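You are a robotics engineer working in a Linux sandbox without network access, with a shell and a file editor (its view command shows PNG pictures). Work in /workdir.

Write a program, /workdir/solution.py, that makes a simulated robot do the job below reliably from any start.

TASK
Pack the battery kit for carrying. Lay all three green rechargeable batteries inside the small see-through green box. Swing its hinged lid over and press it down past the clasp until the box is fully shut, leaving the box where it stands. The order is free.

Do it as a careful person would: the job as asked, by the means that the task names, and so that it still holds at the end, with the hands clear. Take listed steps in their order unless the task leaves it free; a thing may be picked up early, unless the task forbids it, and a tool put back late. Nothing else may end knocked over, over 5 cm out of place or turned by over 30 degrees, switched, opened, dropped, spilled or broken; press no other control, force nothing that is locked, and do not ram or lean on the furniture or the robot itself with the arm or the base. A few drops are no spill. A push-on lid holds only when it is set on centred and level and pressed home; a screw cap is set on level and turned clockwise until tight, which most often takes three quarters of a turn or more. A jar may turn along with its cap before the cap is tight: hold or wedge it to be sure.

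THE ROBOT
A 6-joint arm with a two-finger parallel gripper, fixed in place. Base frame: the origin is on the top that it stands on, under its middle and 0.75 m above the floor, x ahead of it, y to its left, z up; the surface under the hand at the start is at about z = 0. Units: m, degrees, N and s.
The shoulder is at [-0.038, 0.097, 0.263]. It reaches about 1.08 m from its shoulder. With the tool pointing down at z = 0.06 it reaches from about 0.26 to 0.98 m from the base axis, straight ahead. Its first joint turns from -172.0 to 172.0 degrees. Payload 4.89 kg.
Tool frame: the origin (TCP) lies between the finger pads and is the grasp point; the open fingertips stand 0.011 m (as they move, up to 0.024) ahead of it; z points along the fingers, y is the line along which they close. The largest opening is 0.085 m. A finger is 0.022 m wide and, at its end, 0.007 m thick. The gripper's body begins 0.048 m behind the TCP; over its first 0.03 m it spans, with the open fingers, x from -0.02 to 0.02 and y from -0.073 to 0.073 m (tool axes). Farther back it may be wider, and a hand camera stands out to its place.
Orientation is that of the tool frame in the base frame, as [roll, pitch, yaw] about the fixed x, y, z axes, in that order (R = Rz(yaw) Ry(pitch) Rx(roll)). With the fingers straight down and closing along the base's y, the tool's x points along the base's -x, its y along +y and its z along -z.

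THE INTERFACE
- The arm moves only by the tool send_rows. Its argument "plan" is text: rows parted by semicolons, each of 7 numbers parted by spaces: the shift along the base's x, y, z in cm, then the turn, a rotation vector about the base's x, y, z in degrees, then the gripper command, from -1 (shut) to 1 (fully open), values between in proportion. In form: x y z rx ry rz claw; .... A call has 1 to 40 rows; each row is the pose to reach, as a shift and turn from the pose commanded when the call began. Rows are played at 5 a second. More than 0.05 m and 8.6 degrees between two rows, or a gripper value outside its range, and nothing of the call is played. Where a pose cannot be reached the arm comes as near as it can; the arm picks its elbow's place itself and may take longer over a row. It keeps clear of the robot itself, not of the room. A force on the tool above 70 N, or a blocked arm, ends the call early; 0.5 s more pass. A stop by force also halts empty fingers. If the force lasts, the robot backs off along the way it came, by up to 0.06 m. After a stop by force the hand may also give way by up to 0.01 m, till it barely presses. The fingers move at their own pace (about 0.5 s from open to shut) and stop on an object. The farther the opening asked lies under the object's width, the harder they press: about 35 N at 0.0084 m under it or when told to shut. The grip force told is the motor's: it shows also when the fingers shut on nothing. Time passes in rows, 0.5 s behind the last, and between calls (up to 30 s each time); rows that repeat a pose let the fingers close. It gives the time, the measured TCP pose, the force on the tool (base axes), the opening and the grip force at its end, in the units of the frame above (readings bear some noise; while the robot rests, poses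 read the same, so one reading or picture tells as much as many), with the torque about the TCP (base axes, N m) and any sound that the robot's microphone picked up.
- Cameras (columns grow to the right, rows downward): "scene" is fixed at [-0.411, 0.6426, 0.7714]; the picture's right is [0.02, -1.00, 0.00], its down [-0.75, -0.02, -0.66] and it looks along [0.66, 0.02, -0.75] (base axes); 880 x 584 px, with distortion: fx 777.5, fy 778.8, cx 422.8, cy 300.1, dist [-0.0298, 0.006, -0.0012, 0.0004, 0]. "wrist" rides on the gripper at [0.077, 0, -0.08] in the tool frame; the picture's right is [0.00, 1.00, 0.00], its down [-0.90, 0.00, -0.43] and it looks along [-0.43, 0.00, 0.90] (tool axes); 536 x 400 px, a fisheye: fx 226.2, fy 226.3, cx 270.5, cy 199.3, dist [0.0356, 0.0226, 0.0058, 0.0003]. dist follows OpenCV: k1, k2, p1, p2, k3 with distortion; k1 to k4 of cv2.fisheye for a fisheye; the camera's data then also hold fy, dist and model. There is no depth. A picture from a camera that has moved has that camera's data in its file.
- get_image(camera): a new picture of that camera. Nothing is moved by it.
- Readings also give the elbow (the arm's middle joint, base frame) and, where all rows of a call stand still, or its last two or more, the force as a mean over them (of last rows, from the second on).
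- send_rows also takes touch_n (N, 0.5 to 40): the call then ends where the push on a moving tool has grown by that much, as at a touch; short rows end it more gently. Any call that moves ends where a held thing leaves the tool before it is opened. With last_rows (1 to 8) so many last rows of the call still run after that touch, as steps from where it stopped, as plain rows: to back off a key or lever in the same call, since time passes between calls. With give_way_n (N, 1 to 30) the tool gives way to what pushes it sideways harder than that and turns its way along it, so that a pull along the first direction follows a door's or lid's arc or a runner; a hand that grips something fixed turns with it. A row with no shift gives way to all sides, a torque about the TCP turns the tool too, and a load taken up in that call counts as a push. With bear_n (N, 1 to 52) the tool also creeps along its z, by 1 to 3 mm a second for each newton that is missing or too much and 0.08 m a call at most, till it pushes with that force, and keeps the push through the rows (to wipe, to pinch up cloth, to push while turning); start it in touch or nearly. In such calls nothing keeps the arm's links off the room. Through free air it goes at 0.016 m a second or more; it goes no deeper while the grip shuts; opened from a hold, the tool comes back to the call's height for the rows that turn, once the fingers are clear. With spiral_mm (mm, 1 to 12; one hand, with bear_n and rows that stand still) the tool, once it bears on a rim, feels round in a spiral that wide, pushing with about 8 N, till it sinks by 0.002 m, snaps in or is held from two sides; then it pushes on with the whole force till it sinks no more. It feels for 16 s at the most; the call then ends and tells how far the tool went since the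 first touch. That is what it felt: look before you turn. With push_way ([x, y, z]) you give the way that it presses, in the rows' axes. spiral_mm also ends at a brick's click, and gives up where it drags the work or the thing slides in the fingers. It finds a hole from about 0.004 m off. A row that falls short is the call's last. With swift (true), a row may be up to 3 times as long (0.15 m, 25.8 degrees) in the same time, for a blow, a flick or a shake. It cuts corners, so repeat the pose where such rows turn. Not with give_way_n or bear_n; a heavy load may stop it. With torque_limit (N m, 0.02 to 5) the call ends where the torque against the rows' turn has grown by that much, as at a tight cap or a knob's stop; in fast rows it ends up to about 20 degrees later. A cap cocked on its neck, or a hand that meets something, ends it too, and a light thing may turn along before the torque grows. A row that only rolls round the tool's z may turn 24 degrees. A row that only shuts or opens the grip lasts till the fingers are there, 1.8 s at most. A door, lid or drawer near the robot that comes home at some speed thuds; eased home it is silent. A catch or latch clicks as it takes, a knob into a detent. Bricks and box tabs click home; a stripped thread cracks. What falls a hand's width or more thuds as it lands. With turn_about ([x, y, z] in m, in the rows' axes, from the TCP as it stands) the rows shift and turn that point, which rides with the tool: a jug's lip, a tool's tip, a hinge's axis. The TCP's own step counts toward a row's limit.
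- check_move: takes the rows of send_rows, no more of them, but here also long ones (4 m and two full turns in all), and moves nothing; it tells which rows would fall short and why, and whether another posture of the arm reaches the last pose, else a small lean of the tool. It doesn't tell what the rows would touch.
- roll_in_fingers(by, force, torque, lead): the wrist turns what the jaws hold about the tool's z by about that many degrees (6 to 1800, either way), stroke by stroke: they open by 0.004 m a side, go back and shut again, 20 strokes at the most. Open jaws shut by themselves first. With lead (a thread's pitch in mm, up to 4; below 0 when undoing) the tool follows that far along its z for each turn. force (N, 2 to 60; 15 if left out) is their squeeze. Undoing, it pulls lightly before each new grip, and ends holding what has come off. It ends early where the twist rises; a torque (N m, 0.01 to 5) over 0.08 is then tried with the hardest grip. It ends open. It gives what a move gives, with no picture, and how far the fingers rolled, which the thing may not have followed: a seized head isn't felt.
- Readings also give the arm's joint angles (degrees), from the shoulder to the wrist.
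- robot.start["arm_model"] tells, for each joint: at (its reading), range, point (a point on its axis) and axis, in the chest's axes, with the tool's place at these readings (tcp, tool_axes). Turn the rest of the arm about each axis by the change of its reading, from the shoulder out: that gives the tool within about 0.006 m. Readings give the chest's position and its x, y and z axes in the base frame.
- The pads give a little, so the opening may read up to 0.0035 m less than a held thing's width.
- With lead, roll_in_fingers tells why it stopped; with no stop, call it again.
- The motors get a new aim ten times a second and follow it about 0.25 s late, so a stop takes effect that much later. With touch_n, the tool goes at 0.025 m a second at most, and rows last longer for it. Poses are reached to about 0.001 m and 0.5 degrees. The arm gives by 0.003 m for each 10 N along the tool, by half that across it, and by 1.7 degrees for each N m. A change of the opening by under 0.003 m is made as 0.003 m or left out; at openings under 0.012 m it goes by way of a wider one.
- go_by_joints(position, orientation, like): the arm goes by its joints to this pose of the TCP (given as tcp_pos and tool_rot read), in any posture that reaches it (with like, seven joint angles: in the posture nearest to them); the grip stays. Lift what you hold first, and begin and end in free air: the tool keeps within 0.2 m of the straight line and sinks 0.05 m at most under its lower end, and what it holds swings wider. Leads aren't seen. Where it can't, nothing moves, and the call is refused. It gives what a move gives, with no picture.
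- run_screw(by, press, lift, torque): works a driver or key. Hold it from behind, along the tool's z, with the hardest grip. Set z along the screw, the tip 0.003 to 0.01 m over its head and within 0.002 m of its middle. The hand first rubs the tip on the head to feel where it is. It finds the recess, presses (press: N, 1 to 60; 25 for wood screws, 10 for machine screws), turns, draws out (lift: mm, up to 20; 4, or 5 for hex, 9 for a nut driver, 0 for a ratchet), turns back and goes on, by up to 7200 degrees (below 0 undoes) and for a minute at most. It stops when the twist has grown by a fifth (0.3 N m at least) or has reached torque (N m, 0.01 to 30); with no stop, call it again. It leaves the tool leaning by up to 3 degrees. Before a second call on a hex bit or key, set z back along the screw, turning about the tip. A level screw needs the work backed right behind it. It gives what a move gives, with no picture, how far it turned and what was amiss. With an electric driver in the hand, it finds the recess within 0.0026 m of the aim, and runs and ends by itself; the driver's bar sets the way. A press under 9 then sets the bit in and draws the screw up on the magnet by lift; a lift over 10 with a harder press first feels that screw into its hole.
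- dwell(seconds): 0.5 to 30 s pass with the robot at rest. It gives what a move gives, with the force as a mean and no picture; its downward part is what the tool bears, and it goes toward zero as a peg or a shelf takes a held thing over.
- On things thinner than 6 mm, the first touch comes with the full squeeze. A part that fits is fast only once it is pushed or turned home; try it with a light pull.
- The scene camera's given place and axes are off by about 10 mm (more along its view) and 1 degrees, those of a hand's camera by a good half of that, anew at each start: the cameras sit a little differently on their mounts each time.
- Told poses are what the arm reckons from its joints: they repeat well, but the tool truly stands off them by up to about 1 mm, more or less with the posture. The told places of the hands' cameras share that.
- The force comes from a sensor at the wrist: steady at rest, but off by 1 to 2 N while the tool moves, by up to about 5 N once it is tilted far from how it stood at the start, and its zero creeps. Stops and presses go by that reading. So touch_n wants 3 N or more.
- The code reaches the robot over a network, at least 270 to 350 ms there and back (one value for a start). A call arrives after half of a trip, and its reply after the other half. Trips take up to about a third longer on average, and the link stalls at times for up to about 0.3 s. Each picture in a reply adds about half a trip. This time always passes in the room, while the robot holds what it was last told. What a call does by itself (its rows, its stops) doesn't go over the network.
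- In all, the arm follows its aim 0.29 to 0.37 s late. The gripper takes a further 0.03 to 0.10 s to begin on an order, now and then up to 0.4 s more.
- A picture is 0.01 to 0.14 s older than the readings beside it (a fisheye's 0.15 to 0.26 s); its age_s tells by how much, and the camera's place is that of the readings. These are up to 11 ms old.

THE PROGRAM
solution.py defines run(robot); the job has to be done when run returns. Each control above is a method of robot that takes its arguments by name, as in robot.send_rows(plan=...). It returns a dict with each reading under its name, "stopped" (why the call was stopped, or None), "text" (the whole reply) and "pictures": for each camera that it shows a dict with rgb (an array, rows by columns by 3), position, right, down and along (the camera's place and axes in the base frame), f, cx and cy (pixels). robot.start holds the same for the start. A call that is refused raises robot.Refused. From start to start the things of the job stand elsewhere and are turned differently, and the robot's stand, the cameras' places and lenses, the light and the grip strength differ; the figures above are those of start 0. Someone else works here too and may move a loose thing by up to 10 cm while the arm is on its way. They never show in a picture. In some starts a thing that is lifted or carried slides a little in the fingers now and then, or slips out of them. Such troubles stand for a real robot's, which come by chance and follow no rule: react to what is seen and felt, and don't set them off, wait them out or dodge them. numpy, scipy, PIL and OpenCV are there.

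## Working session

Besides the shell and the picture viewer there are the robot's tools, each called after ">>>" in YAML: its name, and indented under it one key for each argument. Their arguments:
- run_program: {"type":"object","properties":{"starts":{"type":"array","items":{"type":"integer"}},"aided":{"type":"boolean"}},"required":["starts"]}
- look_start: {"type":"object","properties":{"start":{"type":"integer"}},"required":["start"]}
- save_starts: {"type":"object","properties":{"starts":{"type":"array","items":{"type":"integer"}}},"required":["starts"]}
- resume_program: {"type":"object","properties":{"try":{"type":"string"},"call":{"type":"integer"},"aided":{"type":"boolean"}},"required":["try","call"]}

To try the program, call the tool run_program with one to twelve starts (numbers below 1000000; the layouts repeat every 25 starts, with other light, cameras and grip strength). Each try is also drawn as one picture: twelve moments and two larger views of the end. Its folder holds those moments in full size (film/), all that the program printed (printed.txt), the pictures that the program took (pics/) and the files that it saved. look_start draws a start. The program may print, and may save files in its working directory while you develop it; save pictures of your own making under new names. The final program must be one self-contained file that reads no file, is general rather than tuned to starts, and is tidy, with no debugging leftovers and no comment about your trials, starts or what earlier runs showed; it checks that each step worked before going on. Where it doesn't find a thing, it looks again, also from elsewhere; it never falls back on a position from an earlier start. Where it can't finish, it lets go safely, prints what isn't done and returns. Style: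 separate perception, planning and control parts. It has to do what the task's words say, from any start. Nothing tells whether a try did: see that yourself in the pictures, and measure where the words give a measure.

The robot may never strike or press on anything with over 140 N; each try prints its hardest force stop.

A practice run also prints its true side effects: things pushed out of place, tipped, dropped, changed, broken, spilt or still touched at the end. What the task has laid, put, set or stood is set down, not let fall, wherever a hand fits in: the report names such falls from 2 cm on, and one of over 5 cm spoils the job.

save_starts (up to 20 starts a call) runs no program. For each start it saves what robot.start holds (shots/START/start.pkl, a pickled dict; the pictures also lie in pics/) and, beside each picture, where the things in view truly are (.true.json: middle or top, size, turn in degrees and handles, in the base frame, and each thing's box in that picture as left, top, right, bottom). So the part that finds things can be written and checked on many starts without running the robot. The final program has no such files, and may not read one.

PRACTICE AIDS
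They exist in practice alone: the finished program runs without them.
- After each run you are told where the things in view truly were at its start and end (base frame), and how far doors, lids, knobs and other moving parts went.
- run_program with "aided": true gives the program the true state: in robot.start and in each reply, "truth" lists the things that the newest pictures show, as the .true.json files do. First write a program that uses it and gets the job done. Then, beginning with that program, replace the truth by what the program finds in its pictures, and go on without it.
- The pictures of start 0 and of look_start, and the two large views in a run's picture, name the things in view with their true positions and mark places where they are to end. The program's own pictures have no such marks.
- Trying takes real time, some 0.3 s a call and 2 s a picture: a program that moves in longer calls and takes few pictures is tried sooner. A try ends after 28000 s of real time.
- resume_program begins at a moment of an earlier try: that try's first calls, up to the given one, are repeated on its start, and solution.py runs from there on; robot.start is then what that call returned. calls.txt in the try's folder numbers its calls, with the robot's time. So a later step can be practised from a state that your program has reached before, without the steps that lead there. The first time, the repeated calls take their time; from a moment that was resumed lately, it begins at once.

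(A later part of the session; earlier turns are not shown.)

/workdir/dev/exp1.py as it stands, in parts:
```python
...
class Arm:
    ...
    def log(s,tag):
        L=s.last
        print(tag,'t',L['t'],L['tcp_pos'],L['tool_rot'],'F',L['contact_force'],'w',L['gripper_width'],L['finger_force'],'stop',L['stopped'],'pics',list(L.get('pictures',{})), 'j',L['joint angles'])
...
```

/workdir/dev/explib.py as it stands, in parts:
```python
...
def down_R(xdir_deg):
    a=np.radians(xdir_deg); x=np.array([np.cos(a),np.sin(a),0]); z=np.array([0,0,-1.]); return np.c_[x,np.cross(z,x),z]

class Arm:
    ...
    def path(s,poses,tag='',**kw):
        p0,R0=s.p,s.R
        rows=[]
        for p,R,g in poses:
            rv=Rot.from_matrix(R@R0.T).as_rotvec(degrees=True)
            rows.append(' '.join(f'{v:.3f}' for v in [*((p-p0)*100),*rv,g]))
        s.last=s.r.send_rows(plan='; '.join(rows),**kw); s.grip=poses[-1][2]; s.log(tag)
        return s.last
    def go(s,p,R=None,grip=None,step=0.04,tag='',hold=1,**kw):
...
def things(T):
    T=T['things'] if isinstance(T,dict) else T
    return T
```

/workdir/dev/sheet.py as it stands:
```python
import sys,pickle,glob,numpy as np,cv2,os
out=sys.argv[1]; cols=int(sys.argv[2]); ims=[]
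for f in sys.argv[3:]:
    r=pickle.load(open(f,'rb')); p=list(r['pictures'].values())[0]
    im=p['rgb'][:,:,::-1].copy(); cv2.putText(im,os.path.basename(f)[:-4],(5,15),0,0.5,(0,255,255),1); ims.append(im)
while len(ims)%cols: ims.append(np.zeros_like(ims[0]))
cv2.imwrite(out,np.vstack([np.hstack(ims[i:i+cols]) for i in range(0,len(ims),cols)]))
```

>>> run_program:
  starts: [0]
  aided: true

```text
start 0: the program ran to its end; ended at 132 s after 76 calls; force stops 0; side effects: none; picture: runs/005_start0/film.png
truly, at the start (base frame, m): rechargeable battery middle [0.28, 0.678, 0.007], turned -91.0 degrees; green box top [0.114, 0.75, 0.002], turned 90.0 degrees; rechargeable battery middle [0.226, 0.591, 0.007], turned 77.0 degrees; rechargeable battery middle [-0.019, 0.899, 0.007], turned 23.0 degrees; green box lid middle [0.056, 0.75, 0.055], turned to 115.0 degrees (shut 0.0, open 115.0); artificial plant middle [0.283, 0.284, 0.031], turned -129.0 degrees; plush puppy middle [0.44, 0.281, 0.018]; tub lid middle [0.559, 0.405, 0.105], turned -90.0 degrees; plush flower middle [0.292, 0.151, 0.018]; striped plush pig middle [0.384, 0.149, 0.026]; storage tub middle [0.559, 0.405, 0.052], turned -90.0 degrees; light button middle [0.454, 0.168, 0.014], slid to -0.0 (shut 0.0, open 0.003); drive stick middle [0.412, 0.096, 0.037], turned to -0.0 degrees (shut 0.0, open 25.0); remote control middle [0.441, 0.129, 0.012], turned -136.0 degrees
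truly, at the end (base frame, m): rechargeable battery middle [0.226, 0.591, 0.007], turned 77.0 degrees; rechargeable battery middle [-0.019, 0.899, 0.007], turned 23.0 degrees; green box lid middle [0.056, 0.75, 0.055], turned to 115.0 degrees (shut 0.0, open 115.0)
truly, parts that move: green box lid turns from 0 (shut) to 115 (open) degrees: 115 at the start, 115 to 115 on the way, 115 at the end; light button slides from 0 (shut) to 3 (open) mm: -0 at the start, -0 to -0 on the way, -0 at the end; drive stick turns from 0 (shut) to 25 (open) degrees: -0 at the start, -0 to -0 on the way, -0 at the end; test button slides from 0 (shut) to 3 (open) mm: -0 at the start, -0 to -0 on the way, -0 at the end; tester spring slides from 0 (shut) to 3 (open) mm: -0 at the start, -0 to -0 on the way, -0 at the end; tester needle turns from 0 (shut) to 85 (open) degrees: 0 at the start, 0 to 0 on the way, 0 at the end
4] F [0.2, 1.9, -1.0] w 0.0853 0.0 stop None pics [] j [71.0, 29.1, 0.0, 110.1, 163.4, 81.9, -16.9]
 t 84.0 [0.1138, 0.6705, 0.0292] [-180.0, 24.9, -89.9] F [0.5, 1.3, -0.6] w 0.0853 0.0 stop None pics [] j [71.0, 44.8, 0.0, 110.4, 178.9, 82.1, -17.5]
 t 86.5 [0.1137, 0.6704, 0.1605] [-180.0, 24.9, -89.9] F [0.4, 1.2, -1.1] w 0.0853 0.1 stop None pics [] j [71.0, 28.9, 0.0, 109.9, 162.5, 82.1, -17.5]
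 t 90.2 [-0.0102, 0.7497, 0.1596] [-179.9, 25.0, -179.8] F [0.0, -0.4, 1.7] w 0.0853 0.0 stop None pics [] j [92.9, 46.3, 0.0, 70.4, 115.2, 115.0, 93.0]
 t 92.8 [-0.0108, 0.75, 0.0303] [-179.9, 25.0, -179.7] F [-0.3, -0.2, 1.9] w 0.0853 0.0 stop None pics [] j [93.0, 56.3, 0.0, 72.8, 127.7, 114.9, 93.0]
 t 95.5 [-0.0115, 0.75, 0.1996] [-179.9, 24.9, 179.8] F [-0.5, -0.4, 1.0] w 0.0853 0.1 stop None pics [] j [93.0, 44.0, 0.0, 68.0, 110.4, 114.9, 93.6]
 t 98.4 [0.1147, 0.75, 0.2503] [179.8, 0.2, -179.9] F [-0.1, 0.2, -0.2] w 0.0853 0.0 stop None pics [] j [75.6, 38.0, 0.0, 67.7, 105.9, 90.1, 75.5]
 t 102.2 [-0.2304, 0.6472, 0.4512] [131.3, 0.1, -88.3] F [-0.3, 1.0, -2.7] w 0.0853 0.0 stop None pics [] j [87.8, 21.8, 0.0, 74.0, 91.5, 41.4, -5.9]
 t 104.9 [-0.2301, 0.6472, 0.451] [131.3, 0.1, -88.9] F [0.0, 1.0, -2.1] w 0.0853 0.1 stop None pics [] j [87.7, 21.6, 0.0, 74.5, 92.2, 41.4, -5.1]
 t 107.9 [-0.2309, 0.6471, 0.451] [131.3, -0.3, -88.4] F [0.1, 1.2, -2.6] w 0.0338 0.1 stop None pics [] j [87.8, 21.9, 0.0, 73.7, 91.0, 41.4, -5.8]
 t 110.8 [-0.2302, 0.646, 0.4516] [131.3, 0.1, -88.8] F [-0.2, 1.1, -2.3] w 0.014 0.1 stop None pics [] j [87.7, 21.4, 0.0, 74.5, 92.1, 41.4, -5.3]
 t 113.8 [-0.2301, 0.6473, 0.4515] [130.8, 0.1, -88.8] F [-0.6, 0.9, -2.7] w 0.0 26.5 stop None pics [] j [87.6, 21.6, 0.0, 74.5, 92.0, 40.9, -5.5]
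 t 119.1 [-0.2307, 0.6471, 0.4507] [-179.8, 48.5, 1.0] F [-0.5, 1.2, -2.3] w 0.0 27.0 stop None pics [] j [87.8, 21.4, 0.0, 74.7, 92.9, 41.6, -94.5]
 t 120.9 [-0.2304, 0.6465, 0.4513] [-179.9, 49.0, 1.6] F [-0.4, 1.5, -2.5] w 0.0853 0.1 stop None pics [] j [87.7, 21.6, 0.0, 74.3, 91.6, 41.2, -95.8]
 t 124.5 [-0.2304, 0.6466, 0.4512] [179.4, 48.5, 1.1] F [-0.2, 1.2, -2.6] w 0.0338 0.0 stop None pics [] j [87.8, 21.8, 0.0, 73.7, 91.0, 41.7, -95.5]
 t 127.5 [-0.2305, 0.6476, 0.4512] [-179.8, 49.0, 1.6] F [-0.7, 1.1, -2.5] w 0.014 0.1 stop None pics [] j [87.7, 21.7, 0.0, 74.1, 91.7, 41.2, -95.8]
 t 130.4 [-0.2302, 0.6467, 0.4514] [-179.8, 49.0, 1.6] F [-0.6, 2.1, -2.2] w 0.0 26.6 stop None pics [] j [87.7, 21.6, 0.0, 74.3, 91.7, 41.2, -95.8]
```

```bash
cd /workdir; R=$(ls -d runs/*|tail -1); ls $R | tr '\n' ' '; python3 dev/sheet.py out/a.png 3 $R/0[0-9]_*wrist* $R/1[0-3]_*wrist*
```

```text
00_y0_wrist.pkl 01_y45_wrist.pkl 02_y90_wrist.pkl 03_y135_wrist.pkl 04_y180_wrist.pkl 05_y225_wrist.pkl 06_y-90_wrist.pkl 07_y-45_wrist.pkl 08_y0_wrist.pkl 09_y0_wrist.pkl 10_side0_wrist.pkl 11_side90_wrist.pkl 12_side-90_wrist.pkl 13_side180_wrist.pkl 14_side1_scene.pkl 15_side1_wrist.pkl 16_side-0.2_scene.pkl 17_side-0.2_wrist.pkl 18_side-0.66_scene.pkl 19_side-0.66_wrist.pkl 20_side-1_scene.pkl 21_side-1_wrist.pkl 22_front1_scene.pkl 23_front1_wrist.pkl 24_front-0.2_scene.pkl 25_front-0.2_wrist.pkl 26_front-0.66_scene.pkl 27_front-0.66_wrist.pkl 28_front-1_scene.pkl 29_front-1_wrist.pkl calls.txt film film.png pics printed.txt solution.py 
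```

```bash
cd /workdir; R=runs/005_start0; python3 dev/sheet.py out/a.png 3 $R/0[249]_*wrist* $R/1[013]_*wrist*
cat > dev/prof.py <<'E'
import pickle,numpy as np,cv2,glob
from scipy.spatial.transform import Rotation as Rot
ims=[]
for f,ax in (('18_side-0.66',0),('22_front1',1),('26_front-0.66',1),('24_front-0.2',1)):
    r=pickle.load(open(f'runs/005_start0/{f}_scene.pkl','rb')); P=r['pictures']['scene']; L=r['last']
    R=Rot.from_euler('xyz',L['tool_rot'],degrees=True).as_matrix(); p=np.array(L['tcp_pos'])
    s=0.00025
    A,B=np.meshgrid(np.arange(-0.1,0.1,s),np.arange(-0.17,0.04,s))
    X=p+A[...,None]*R[:,ax]+B[...,None]*R[:,2]-P['position']
    x=X@P['right']/(X@P['along']); y=X@P['down']/(X@P['along']); r2=x*x+y*y; k=1+P['dist'][0]*r2+P['dist'][1]*r2*r2
    im=cv2.remap(P['rgb'][:,:,::-1],(x*k*P['f']+P['cx']).astype('f'),(y*k*P['fy']+P['cy']).astype('f'),cv2.INTER_CUBIC)
    im=((im/255.)**0.55*255).astype(np.uint8)
    for v in range(-100,100,10):
        cv2.line(im,(int((v/1000+0.1)/s),0),(int((v/1000+0.1)/s),840),(0,255,255) if v==0 else (0,140,140),1); cv2.putText(im,str(v),(int((v/1000+0.1)/s),835),0,0.35,(0,0,255))
    for v in range(-170,40,10):
        cv2.line(im,(0,int((v/1000+0.17)/s)),(800,int((v/1000+0.17)/s)),(0,255,255) if v==0 else (0,140,140),1); cv2.putText(im,str(v),(0,int((v/1000+0.17)/s)),0,0.35,(0,0,255))
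    ims.append(im)
cv2.imwrite('out/b.png',np.vstack([np.hstack(ims[:2]),np.hstack(ims[2:])]))
E
python3 dev/prof.py
```

```text
(no output)
```

View /workdir/out/a.png

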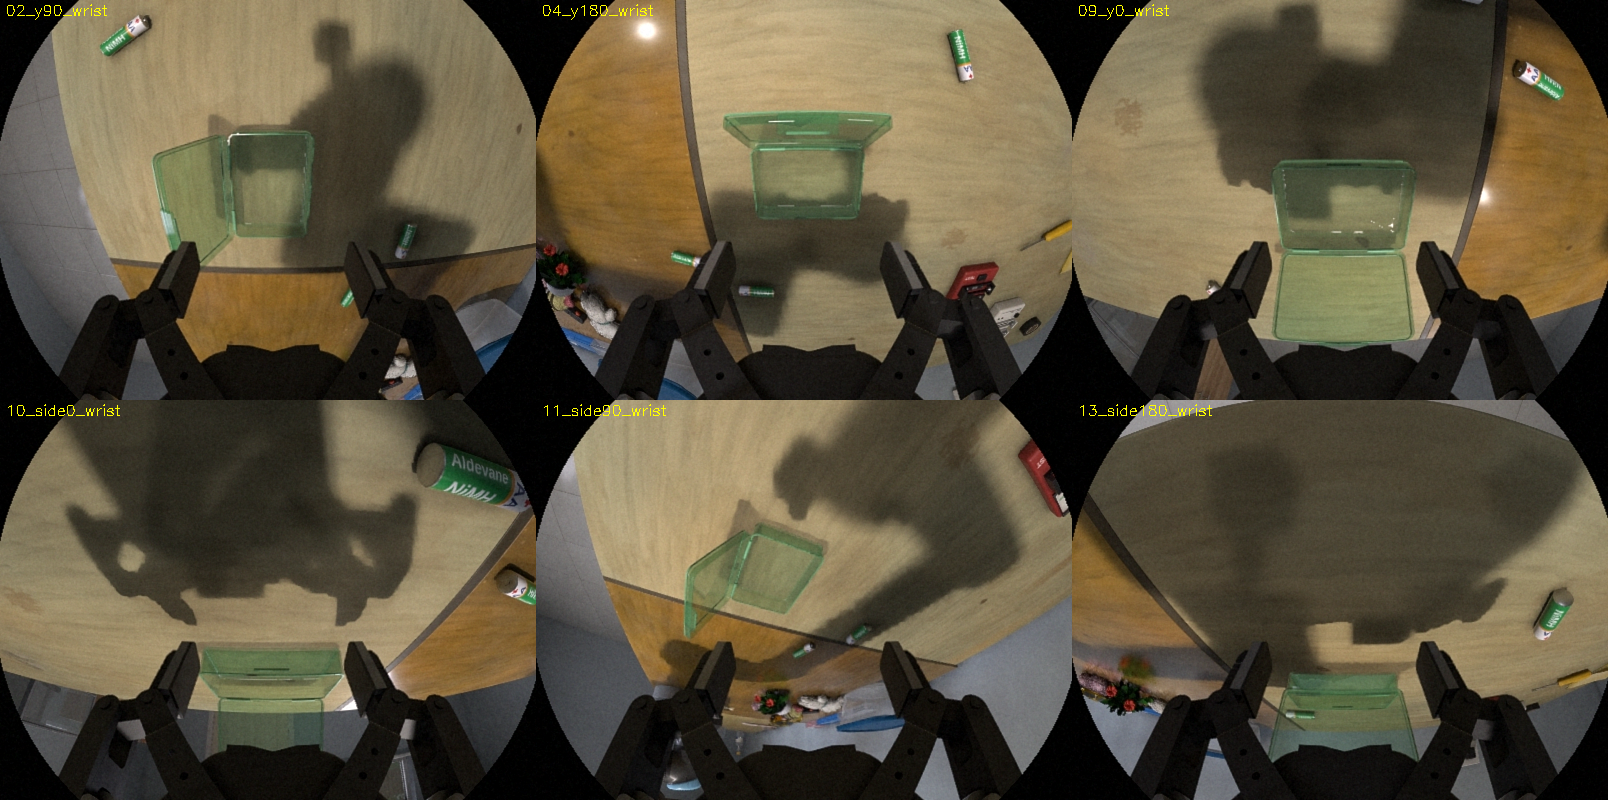

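View /workdir/out/b.png

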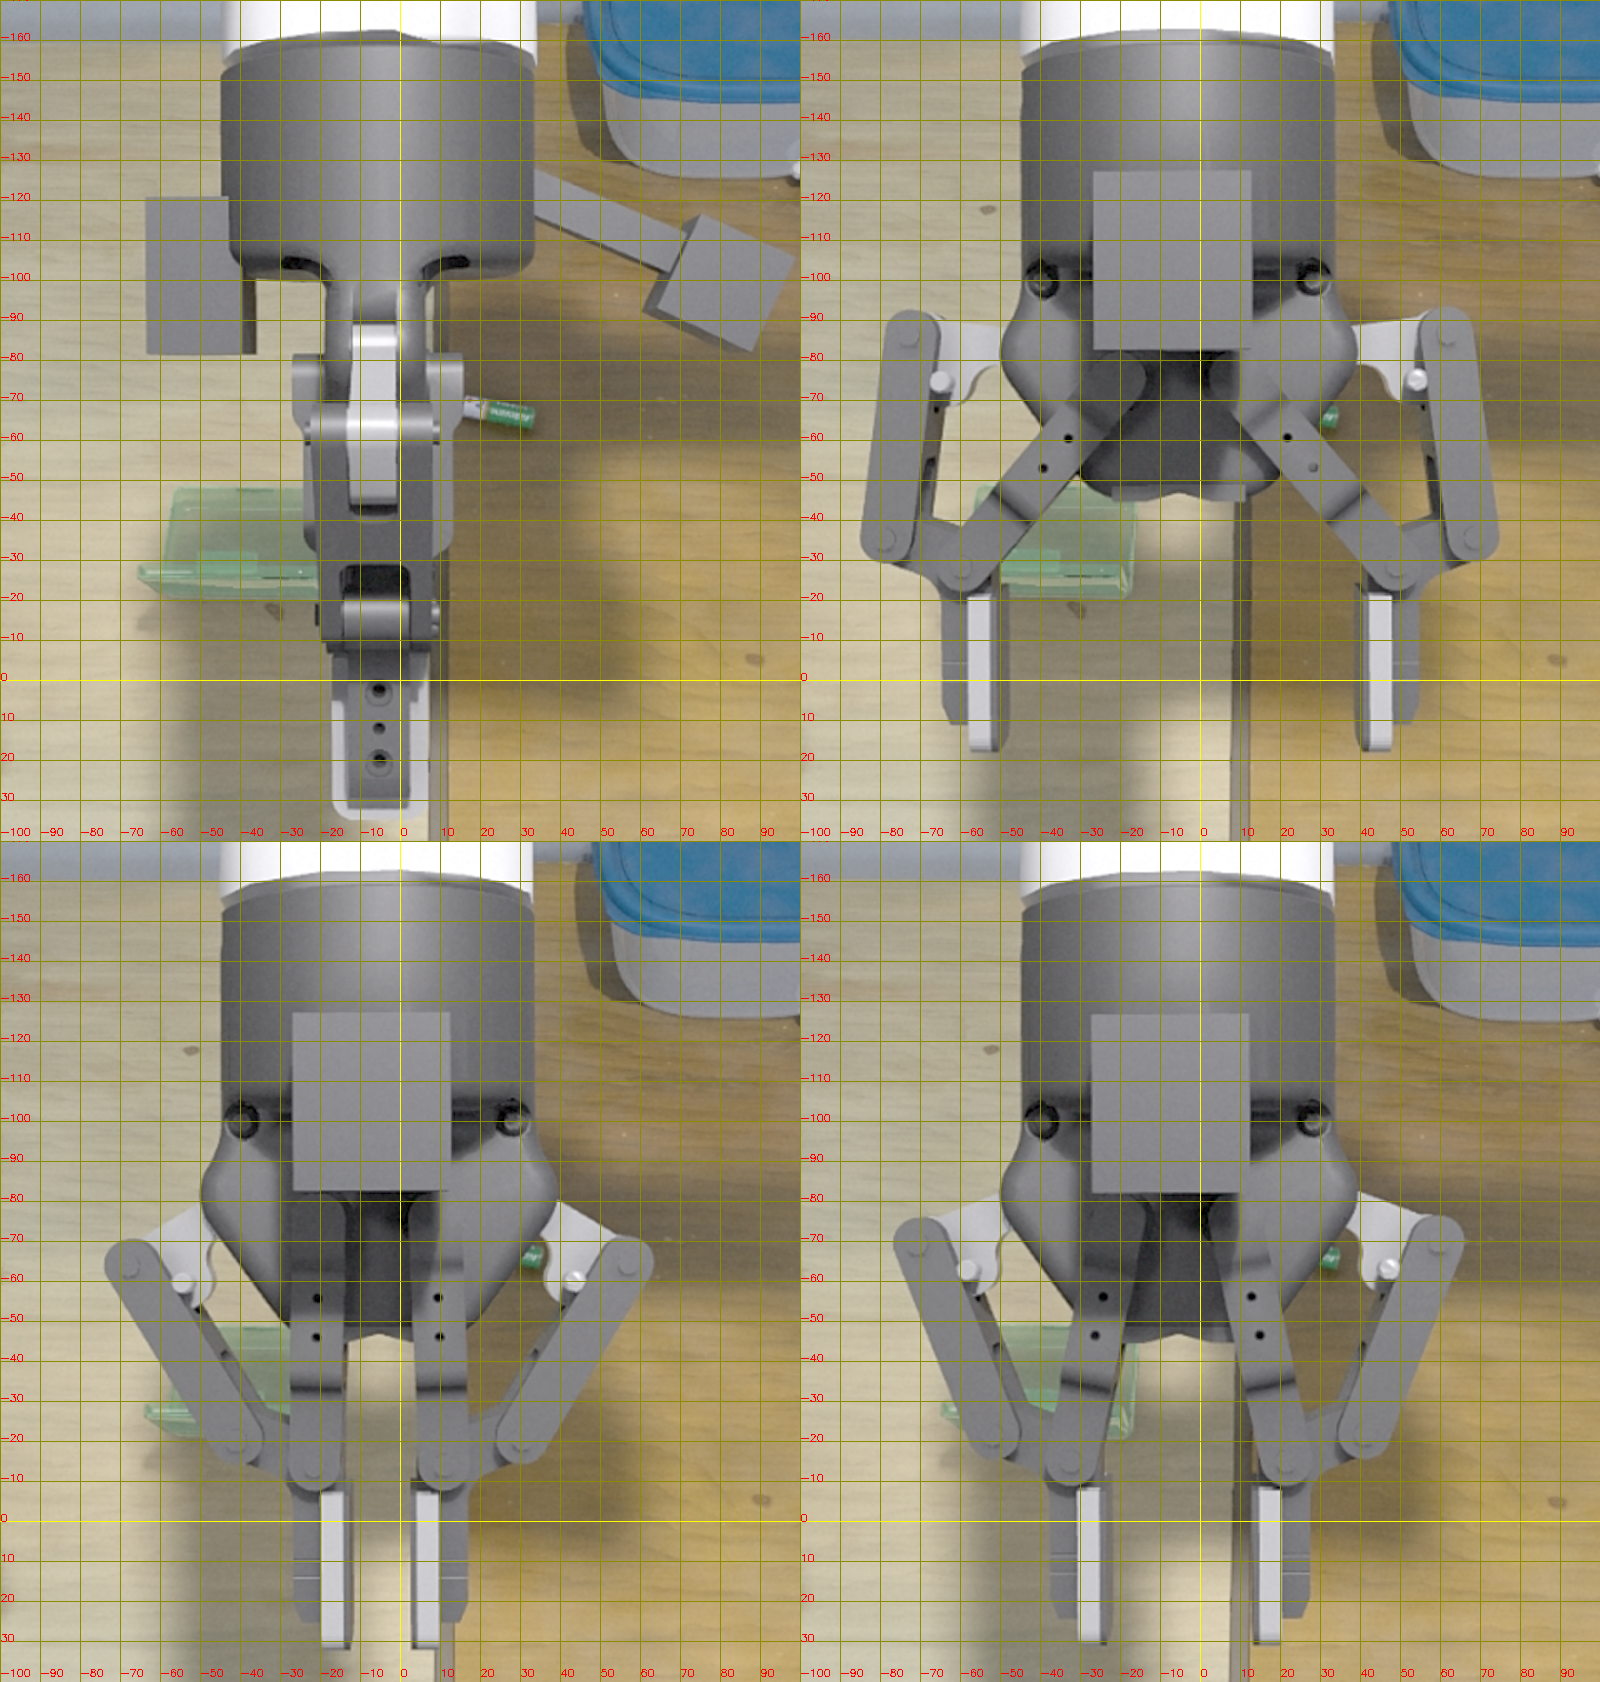

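```bash
cd /workdir; cat > dev/chk.py <<'E'
import pickle,numpy as np,glob
from scipy.spatial.transform import Rotation as Rot
for f in sorted(glob.glob('runs/005_start0/*wrist.pkl'))[:16]:
    d=pickle.load(open(f,'rb')); w=d['pictures']['wrist']; L=d['last']
    R=Rot.from_euler('xyz',L['tool_rot'],degrees=True).as_matrix()
    print(f[-22:],np.round(R.T@(w['position']-L['tcp_pos']),4),np.round(R.T@w['along'],4),np.round(R.T@w['right'],4),w['age_s'],w['position'],L['tcp_pos'])
print(d['text'],d['taken'])
E
python3 dev/chk.py
```

```text
start0/00_y0_wrist.pkl [ 0.0769 -0.0008 -0.0792] [-4.299e-01 -7.000e-04  9.029e-01] [0.e+00 1.e+00 8.e-04] 0.257 [0.1904 0.7502 0.2797] [0.1135, 0.7495, 0.2005]
tart0/01_y45_wrist.pkl [ 0.0776 -0.0005 -0.0795] [-4.292e-01 -8.000e-04  9.032e-01] [-8.e-04  1.e+00  4.e-04] 0.229 [0.1678 0.8057 0.2298] [0.1134, 0.75, 0.1506]
tart0/02_y90_wrist.pkl [ 0.0774  0.0002 -0.0793] [-4.295e-01 -4.000e-04  9.031e-01] [-1.3e-03  1.0e+00 -2.0e-04] 0.262 [0.1142 0.827  0.1992] [0.1141, 0.7499, 0.1196]
art0/03_y135_wrist.pkl [ 0.0771  0.0003 -0.0795] [-0.4295  0.001   0.9031] [-5.0000e-04  1.0001e+00 -1.4000e-03] 0.253 [0.0596 0.8049 0.2092] [0.1141, 0.7503, 0.1297]
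art0/04_y180_wrist.pkl [ 0.0768  0.0006 -0.0797] [-4.304e-01  9.000e-04  9.026e-01] [-3.0e-04  1.0e+00 -1.1e-03] 0.252 [0.0371 0.7509 0.2089] [0.1139, 0.7499, 0.1292]
art0/05_y225_wrist.pkl [ 0.0764  0.0004 -0.0793] [-4.298e-01 -4.000e-04  9.030e-01] [-9.e-04  1.e+00  0.e+00] 0.236 [0.0238 0.6607 0.2789] [0.0779, 0.7148, 0.1997]
art0/06_y-90_wrist.pkl [ 0.0764 -0.     -0.0794] [-4.311e-01 -9.000e-04  9.023e-01] [-6.e-04  1.e+00  7.e-04] 0.231 [0.1142 0.6727 0.1993] [0.1143, 0.7495, 0.1203]
art0/07_y-45_wrist.pkl [ 0.0767 -0.0004 -0.0793] [-0.4312 -0.002   0.9023] [-4.e-04  1.e+00  2.e-03] 0.25 [0.169  0.6961 0.2099] [0.1141, 0.7499, 0.1307]
start0/08_y0_wrist.pkl [ 0.077  -0.0005 -0.0792] [-0.4292 -0.0022  0.9032] [-6.0e-04  1.0e+00  2.2e-03] 0.251 [0.1907 0.7508 0.1992] [0.1137, 0.7502, 0.12]
start0/09_y0_wrist.pkl [ 0.0768 -0.0007 -0.0796] [-4.307e-01 -5.000e-04  9.025e-01] [-6.e-04  1.e+00  3.e-04] 0.257 [0.1915 0.7501 0.1599] [0.1148, 0.7494, 0.0802]
rt0/10_side0_wrist.pkl [ 0.0772 -0.0007 -0.0795] [-0.4297 -0.0017  0.903 ] [-8.0e-04  1.0e+00  1.6e-03] 0.239 [0.2877 0.7507 0.0688] [0.1841, 0.7496, 0.0295]
t0/11_side90_wrist.pkl [ 0.0778  0.     -0.0797] [-0.4291 -0.      0.9032] [-1.e-04  1.e+00  0.e+00] 0.243 [0.0757 0.9131 0.1817] [0.1209, 0.8197, 0.1412]
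0/12_side-90_wrist.pkl [ 0.0765 -0.0002 -0.0792] [-4.315e-01 -6.000e-04  9.021e-01] [-1.e-04  1.e+00  7.e-04] 0.245 [0.1142 0.5678 0.0688] [0.1138, 0.6705, 0.0292]
0/13_side180_wrist.pkl [ 0.0767  0.0009 -0.0796] [-0.4302 -0.0024  0.9027] [-4.7e-03  1.0e+00  3.0e-04] 0.248 [-0.114   0.7505  0.07  ] [-0.0108, 0.75, 0.0303]
rt0/15_side1_wrist.pkl [ 0.0764 -0.0003 -0.0794] [-4.306e-01  4.000e-04  9.025e-01] [ 4.e-04  1.e+00 -3.e-04] 0.25 [-0.1688  0.5719  0.503 ] [-0.2301, 0.6472, 0.451]
/17_side-0.2_wrist.pkl [ 0.0765 -0.0004 -0.0796] [-4.306e-01  3.000e-04  9.025e-01] [ 1.e-04  1.e+00 -2.e-04] 0.237 [-0.1687  0.5726  0.5036] [-0.2309, 0.6471, 0.451]
taken 
```

```bash
cd /workdir; cat > dev/cal.py <<'E'
import pickle,numpy as np,glob,cv2,time,itertools,sys
from scipy.spatial.transform import Rotation as Rot
from scipy.optimize import least_squares

class View:
    def __init__(self, picture, mount=np.zeros(6)):
        self.rgb = np.asarray(picture["rgb"])
        self.focal = np.array([picture["f"], picture.get("fy", picture["f"])], float)
        self.centre = np.array([picture["cx"], picture["cy"]], float)
        self.dist = np.asarray(picture.get("dist", np.zeros(5)), float)
        self.fisheye = picture.get("model") == "fisheye"
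        self.told_position = np.asarray(picture["position"], float)
        self.told_axes = Rot.from_matrix(np.column_stack([picture[k] for k in ("right", "down", "along")])).as_matrix()
        self.remount(mount)
    def remount(self, mount):
        self.position = self.told_position + self.told_axes @ mount[:3]
        self.axes = self.told_axes @ Rot.from_rotvec(mount[3:]).as_matrix()
    def _bend(self, a):
        k=self.dist; s=a*a
        if self.fisheye: return a*(1+s*(k[0]+s*(k[1]+s*(k[2]+s*k[3]))))
        t=np.tan(np.minimum(a,1.0)); s=t*t
        return t*(1+s*(k[0]+s*(k[1]+s*k[4])))
    def project(self, pts):
        q=(pts-self.position)@self.axes
        r=np.hypot(q[...,0],q[...,1])+1e-12
        return q[...,:2]*(self._bend(np.arctan2(r,q[...,2]))/r)[...,None]*self.focal+self.centre
    def rays(self, px):
        d=(px-self.centre)/self.focal; r=np.linalg.norm(d,axis=-1)+1e-12
        A=np.linspace(0,1.5 if self.fisheye else 1.0,600); a=np.interp(r,self._bend(A),A)
        return np.concatenate([d*(np.sin(a)/r)[...,None],np.cos(a)[...,None]],-1)@self.axes.T
    def on_plane(self,px,z=0):
        d=self.rays(px); return self.position+d*((z-self.position[2])/d[...,2])[...,None]
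    def sample(self,img,pts):
        px=self.project(pts).astype(np.float32)
        return cv2.remap(img,px[...,0],px[...,1],cv2.INTER_LINEAR,borderValue=0)

def usable(v):
    h,w=v.rgb.shape[:2]; X,Y=np.meshgrid(np.arange(w),np.arange(h))
    m=(np.hypot(X-v.centre[0],Y-v.centre[1])<235)&(Y<v.centre[1]+25+np.maximum(0,np.abs(X-v.centre[0])-130)*0.5)
    return m.astype(np.float32)

def grain(v,grid):
    g=np.log(v.rgb.astype(np.float32).mean(2)+8)
    o=v.sample(g,grid); m=v.sample(usable(v),grid)>0.99
    b=cv2.GaussianBlur(o,(0,0),1.0)-cv2.GaussianBlur(o,(0,0),3.5)
    b/=np.sqrt(cv2.GaussianBlur(b*b,(0,0),4))+0.004
    return b,cv2.erode(m.astype(np.uint8),np.ones((9,9)))>0

def match(views,centre,reach):
    S=0.001;N=200;H=16
    ax=np.arange(-N,N)*S
    grid=np.stack([*np.meshgrid(centre[0]+ax,centre[1]+ax),np.zeros((2*N,2*N))],-1)
    G=[grain(v,grid) for v in views]; out=[]
    for i,j in itertools.combinations(range(len(views)),2):
        both=cv2.erode((G[i][1]&G[j][1]).astype(np.uint8),np.ones((2*H,2*H)))
        M=H+reach; A=[];B=[];W=[]
        for y in range(M,2*N-M,H):
            for x in range(M,2*N-M,H):
                if not both[y,x]: continue
                c=cv2.matchTemplate(G[j][0][y-M:y+M+1,x-M:x+M+1],G[i][0][y-H:y+H+1,x-H:x+H+1],cv2.TM_CCOEFF_NORMED)
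                _,best,_,(px,py)=cv2.minMaxLoc(c)
                if best<0.4 or min(px,py)==0 or max(px,py)==2*reach: continue
                p=c[py-1:py+2,px-1:px+2]
                g=np.array([p[1,2]-p[1,0],p[2,1]-p[0,1]])/2
                xy=(p[0,0]+p[2,2]-p[0,2]-p[2,0])/4
                Hs=-np.array([[p[1,2]+p[1,0]-2*best,xy],[xy,p[2,1]+p[0,1]-2*best]])
                e,V=np.linalg.eigh(Hs)
                if e[0]<=0.005: continue
                d=(np.array([px,py])-reach+np.linalg.solve(Hs,g))*S
                A.append(grid[y,x]);B.append(grid[y,x]+[*d,0]);W.append((V*(e/0.2)).T*best)
        if A: out.append((views[i],views[j],views[i].project(np.array(A)),views[j].project(np.array(B)),np.array(W)))
    return out

def calibrate(views,centre,verbose=False):
    mount=np.zeros(6)
    for reach,scale in ((16,1.0),(4,0.4),(2,0.3)):
        for v in views: v.remount(mount)
        pairs=match(views,centre,reach)
        def res(m):
            for v in views: v.remount(m)
            r=[np.einsum('nij,nj->ni',W,(a.on_plane(pa)-b.on_plane(pb))[:,:2]).ravel()*1000 for a,b,pa,pb,W in pairs]
            return np.concatenate(r+[m/np.array([.006]*3+[.01]*3)*0.3])
        sol=least_squares(res,mount,loss='cauchy',f_scale=scale,x_scale=0.01); mount=sol.x
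        r=res(mount)[:-6].reshape(-1,2); n=np.linalg.norm(r,axis=1)
        if verbose: print(len(n),(n<0.5).sum(),np.round(mount[:3]*1000,2),np.round(np.degrees(mount[3:]),2))
    return mount,(n<0.5).sum(),len(n)
if __name__=='__main__':
    F=sorted(glob.glob('runs/005_start0/0*wrist.pkl'))
    V=[View(pickle.load(open(f,'rb'))['pictures']['wrist']) for f in F]
    for idx in (range(10),(0,2,6),(0,1,7),(1,7,8),(2,6,8),(0,8),(2,8),(0,2),(0,2,4),(0,1,7,8)):
        t=time.time(); print(list(idx)); calibrate([V[i] for i in idx],[0.114,0.75],True); print(round(time.time()-t,2))
E
python3 dev/cal.py
```

```text
[0, 1, 2, 3, 4, 5, 6, 7, 8, 9]
3162 2180 [-0.87 -2.68 -8.41] [-1.19  0.09 -0.17]
2863 2639 [-0.79 -2.69 -8.73] [-1.2   0.07 -0.15]
2306 2149 [-0.77 -2.75 -8.77] [-1.22  0.06 -0.13]
6.19
[0, 2, 6]
214 157 [-0.08 -2.3  -4.17] [-0.94 -0.12  0.04]
180 169 [-0.37 -2.3  -7.63] [-1.09 -0.05  0.04]
154 152 [-0.43 -2.28 -7.9 ] [-1.1  -0.02 -0.01]
0.61
[0, 1, 7]
247 173 [-1.4  -2.77 -4.08] [-1.07  0.24 -0.45]
226 213 [-0.87 -2.39 -7.09] [-1.15  0.09 -0.06]
160 155 [-0.61 -2.32 -7.52] [-1.16  0.03  0.  ]
0.73
[1, 7, 8]
193 124 [-0.68 -2.17 -8.25] [-1.08  0.01  0.35]
158 150 [-0.44 -2.35 -9.12] [-1.2   0.01 -0.01]
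114 111 [-0.19 -2.26 -8.41] [-1.19 -0.04 -0.01]
0.64
[2, 6, 8]
199 190 [  0.31 -16.36 213.14] [-0.2   0.13  0.02]
0 0 [ 0.  0. -0.] [0. 0. 0.]
44 27 [-0.  0. -0.] [-0. -0.  0.]
0.46
[0, 8]
111 73 [-0.18  1.23 -3.34] [-0.91 -0.48  0.13]
95 87 [-0.03  1.37 -4.6 ] [-0.99 -0.28  0.03]
71 70 [ 0.08  1.52 -5.71] [-1.04 -0.08 -0.01]
0.37
[2, 8]
62 62 [-4.0000e-02 -1.6140e+01  2.0927e+02] [0.01 0.03 0.01]
0 0 [ 0.  0. -0.] [0. 0. 0.]
18 14 [-0.  0. -0.] [-0. -0. -0.]
0.27
[0, 2]
66 44 [2.42 1.63 6.17] [ 0.4  -0.49 -0.02]
42 42 [ 0.76  0.38 -4.08] [-0.36 -0.17 -0.11]
41 41 [-0.05  0.83 -3.68] [-0.3   0.01  0.01]
0.33
[0, 2, 4]
250 181 [-0.65 -1.7  -2.06] [-0.78  0.03 -0.25]
206 194 [-0.14 -2.04 -7.62] [-1.02 -0.09  0.14]
157 156 [-0.28 -2.17 -8.17] [-1.06 -0.05  0.07]
0.65
[0, 1, 7, 8]
502 332 [-0.06 -1.79 -5.39] [-1.   -0.09 -0.19]
438 410 [-0.19 -1.9  -7.37] [-1.09 -0.06  0.07]
305 300 [-0.22 -1.92 -7.79] [-1.11 -0.05  0.03]
1.34
```

```bash
cd /workdir; df -h . | tail -1; du -sh runs/*; ls runs/005_start0/pics | head -8; ls runs/005_start0/film | head -30 | tr '\n' ' '; cat > dev/near.py <<'E'
import json,numpy as np,glob
from scipy.spatial import ConvexHull
def poly(t):
    if 'corners' in t: return np.array(t['corners'])[:,:2]
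    if 'size' in t and 'centre' in t:
        a=np.radians(t['yaw']); x=np.array([np.cos(a),np.sin(a)]); y=np.array([-x[1],x[0]])
        return np.array([t['centre'][:2]+x*i*t['size'][0]/2+y*j*t['size'][1]/2 for i,j in((1,1),(1,-1),(-1,-1),(-1,1))])
def dense(p): return np.vstack([np.linspace(p[i],p[(i+1)%4],40) for i in range(4)])
for s in range(25):
    T=[]
    for k in (s,s+25):
        for f in glob.glob(f'shots/{k}/pics/*.true.json'): T+=json.load(open(f))['things']
    B={tuple(np.round(t['centre'],2)):t for t in T if t['name']=='rechargeable battery'}
    out=set()
    for b in B.values():
        for t in T:
            p=poly(t)
            if p is None or np.linalg.norm(np.subtract(t['centre'],b['centre']))<0.01: continue
            d=np.linalg.norm(dense(p)[:,None]-dense(poly(b))[None],axis=2).min()
            if d<0.09: out.add(f"{t['name'].split()[-1]} {d*100:.0f}")
    print(s,sorted(out))
E
python3 dev/near.py
```

```text
/dev/vda        252G  1.7G   80G   2% /
17M	runs/003_start0
60M	runs/004_start0
43M	runs/005_start0
000_scene.json
000_scene.png
000_wrist.json
000_wrist.png
005_wrist.json
005_wrist.png
009_wrist.json
009_wrist.png
00_0s.png 01_11s.png 02_34s.png 03_48s.png 04_60s.png 05_81s.png 06_93s.png 07_105s.png 08_111s.png 09_121s.png 10_128s.png 11_132s.png 0 ['battery 5']
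1 ['tester 4']
2 ['box 1']
3 ['battery 4', 'plant 6']
4 ['battery 3', 'battery 8', 'box 3', 'box 4', 'box 5']
5 ['battery 8', 'box 7', 'tester 8']
6 []
7 ['tester 5']
8 ['box 2', 'box 7']
9 ['box 8']
10 ['battery 9', 'box 2']
11 []
12 ['box 3']
13 ['box 6', 'box 8']
14 ['battery 6', 'tester 1']
15 ['battery 8', 'tester 6', 'tester 8']
16 ['battery 3']
17 []
18 []
19 ['box 8']
20 []
21 []
22 ['box 5']
23 []
24 []
```

```bash
cd /workdir; cat > dev/exp3.py <<'E'

Z=np.array([0,0,1.])
def run(robot):
    a=Arm(robot); a.log=lambda tag: print(tag,a.last['t'],a.last['tcp_pos'],a.last['contact_force'],a.last['gripper_width'],a.last['finger_force'],(a.last['stopped'] or '')[:90],[l for l in a.last['text'].splitlines() if l.startswith(('heard','out of'))]) if tag or a.last['stopped'] else None
    K={}; K['bats']=[t for t in things(a.truth) if t['name']=='rechargeable battery']
    def absorb(T):
        for t in things(T):
            if t['name']=='green box' and 'top' in t: K['box']=t
            if t['name']=='green box lid': K['lid']=t
        K['seen']=[t for t in things(T) if t['name']=='rechargeable battery']
        if len(K['seen'])==3: K['bats']=K['seen']
    absorb(a.truth)
    def snap(cam,tag):
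        r=robot.get_image(camera=cam); r['last']={k:v for k,v in a.last.items() if k not in('pictures','truth')}
        absorb(r['truth']); r['known']=dict(K)
        pickle.dump(r,open(f'{a.n:02d}_{tag}_{cam}.pkl','wb')); a.n+=1
    def frame():
        c=np.array(K['box']['top']); c[2]=0; ax=np.array(K['lid']['axis']); fa=K['box']['yaw']-90
        f=np.array([np.cos(np.radians(fa)),np.sin(np.radians(fa)),0]); return c,fa,f,np.array([f[1],-f[0],0])
    def inbox():
        c,fa,f,u=frame()
        print('   BOX',c,fa,'lid',K['lid']['now'],[(round((b['centre']-c)@u*1000),round((b['centre']-c)@f*1000),b['centre'][2],round((b['yaw']-fa+90)%180-90)) for b in K['seen'] if np.linalg.norm(b['centre']-c)<0.06])
    def inhand():
        b=min(K['seen'],key=lambda b:np.linalg.norm(b['centre']-a.p),default=None)
        if b: print('   HAND',np.round(a.R.T@(b['centre']-a.p)*1000),b['yaw'],b['tilt'],b['foot_top_z'])
    c,fa,f,u=frame()
    a.go(c+Z*0.25,down_R(fa))
    for yaw,h,off in [(0,0.25,0),(-70,0.18,0.05),(-35,0.13,0),(0,0.12,0),(35,0.13,0),(70,0.18,0.05),(70,0.26,0.08)]:
        R=down_R(fa+yaw); a.go(c+Z*h+off*R[:,0],R); snap('wrist',f'cal{yaw}')
    snap('scene','cal'); inbox()
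    n=0
    for attempt in range(6):
        c,fa,f,u=frame()
        loose=[b for b in K['bats'] if (abs((b['centre']-c)@u)>0.05 or abs((b['centre']-c)@f)>0.035) and np.hypot(*b['centre'][:2])<0.96 and b['centre'][2]>0 and not (abs((b['centre']-c)@u)<0.11 and -0.12<(b['centre']-c)@f<0)]
        if not loose: break
        b=loose[0]
        for h in (0.15,0.07,0.04):
            bc=np.array(b['centre']); bc[2]=0
            az=np.degrees(np.arctan2(bc[1],bc[0])); yaw=b['yaw']
            if np.cos(np.radians(yaw-az))>0: yaw+=180
            R=down_R(yaw)
            a.go(bc+Z*h,R,grip=-0.3); snap('wrist',f'bat{int(h*100)}')
            nb=min(K['seen'] or [b],key=lambda t:np.linalg.norm(np.subtract(t['centre'],b['centre'])))
            if np.linalg.norm(np.subtract(nb['centre'],b['centre']))>0.003:
                print('MOVED at',h,b['centre'],nb['centre']); b=nb; K['bats']=[b]+K['bats'][1:] if len(K['seen'])<3 else K['seen']; break
        else:
            a.go(bc+Z*0.026,R,step=0.01,touch_n=5); snap('wrist','pre')
            a.go(a.p,R,grip=-1,tag='close',hold=2); snap('wrist','held0'); inhand()
            K['bats']=[t for t in K['bats'] if np.linalg.norm(np.subtract(t['centre'],b['centre']))>0.02]
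            a.go(bc+Z*0.14,R,tag='lift'); snap('wrist','held'); inhand()
            Rb=down_R(fa); slot=(0.018,-0.015,-0.019)[min(n,2)]
            if a.last['gripper_width']>0.01: a.go(c+u*slot+Z*0.14,Rb,tag='carry'); snap('wrist','carried'); inhand(); inbox()
            c,fa,f,u=frame(); Rb=down_R(fa)
            if a.last['gripper_width']>0.01: a.go(c+u*slot+Z*0.06,Rb,tag='lower'); snap('wrist','abovebox'); inhand()
            if a.last['gripper_width']>0.01:
                if n==1:
                    a.go(c+u*slot+Z*0.0295,Rb,step=0.005,touch_n=4,tag='in'); slot=0.010
                    a.go(c+u*slot+Z*0.0295,Rb,step=0.002,tag='shove')
                a.go(c+u*slot+Z*0.024,Rb,tag='set',step=0.005,touch_n=3)
                a.go(a.p,Rb,grip=-0.58,tag='open',hold=2); snap('wrist','released'); inbox()
                a.go(a.p+Z*0.03,Rb,step=0.006); a.go(c+Z*0.11,Rb,grip=1); snap('wrist','after'); inbox(); n+=1
            else:
                print('LOST'); robot.dwell(seconds=2); snap('wrist','lost'); print([t['centre'] for t in K['seen']])
        a.go(a.p*[1,1,0]+Z*0.16); 
        if attempt<5: snap('scene','next')
    c,fa,f,u=frame(); Rb=down_R(fa)
    a.go(c+Z*0.14,Rb); snap('wrist','full'); inbox(); c,fa,f,u=frame(); Rb=down_R(fa)
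    a.go(c-f*0.095+Z*0.14,Rb,grip=-1); a.go(c-f*0.095+Z*0.10,Rb)
    P=c-f*0.036+Z*0.022
    def at(deg): 
        t=np.radians(deg); return P+0.066*(f*np.cos(t)+Z*np.sin(t))+0.007*(-f*np.sin(t)+Z*np.cos(t))-f*0.011+Z*0.024
    for lo,hi in ((95,60),(60,30),(30,15)):
        a.path([(at(d),Rb,-1) for d in np.arange(lo,hi-1,-2.5)] if lo<90 else [(c-f*v+Z*0.10,Rb,-1) for v in np.arange(0.09,0.06,-0.005)]+[(at(d),Rb,-1) for d in np.arange(lo,hi-1,-2.5)],tag='arc'); snap('wrist','arc'); inbox()
    a.go(a.p+Z*0.05); snap('wrist','ajar'); a.go(at(15))
    q=a.p
    for k in range(20):
        a.last=robot.send_rows(plan='0 0 -0.12 0 0 0 -1; 0 0 -0.12 0 0 0 -1'); a.log('press')
        if a.last['tcp_pos'][2]<0.061 and a.last['contact_force'][2]<8: absorb(robot.get_image(camera='wrist')['truth']); print('    lid',K['lid']['now'])
        if a.last['contact_force'][2]>9: break
    a.go(c+Z*0.12,Rb,grip=-1); a.go(a.p,grip=1); snap('wrist','end'); inbox()
E
cat dev/explib.py dev/exp3.py > solution.py
```

```text
(no output)
```

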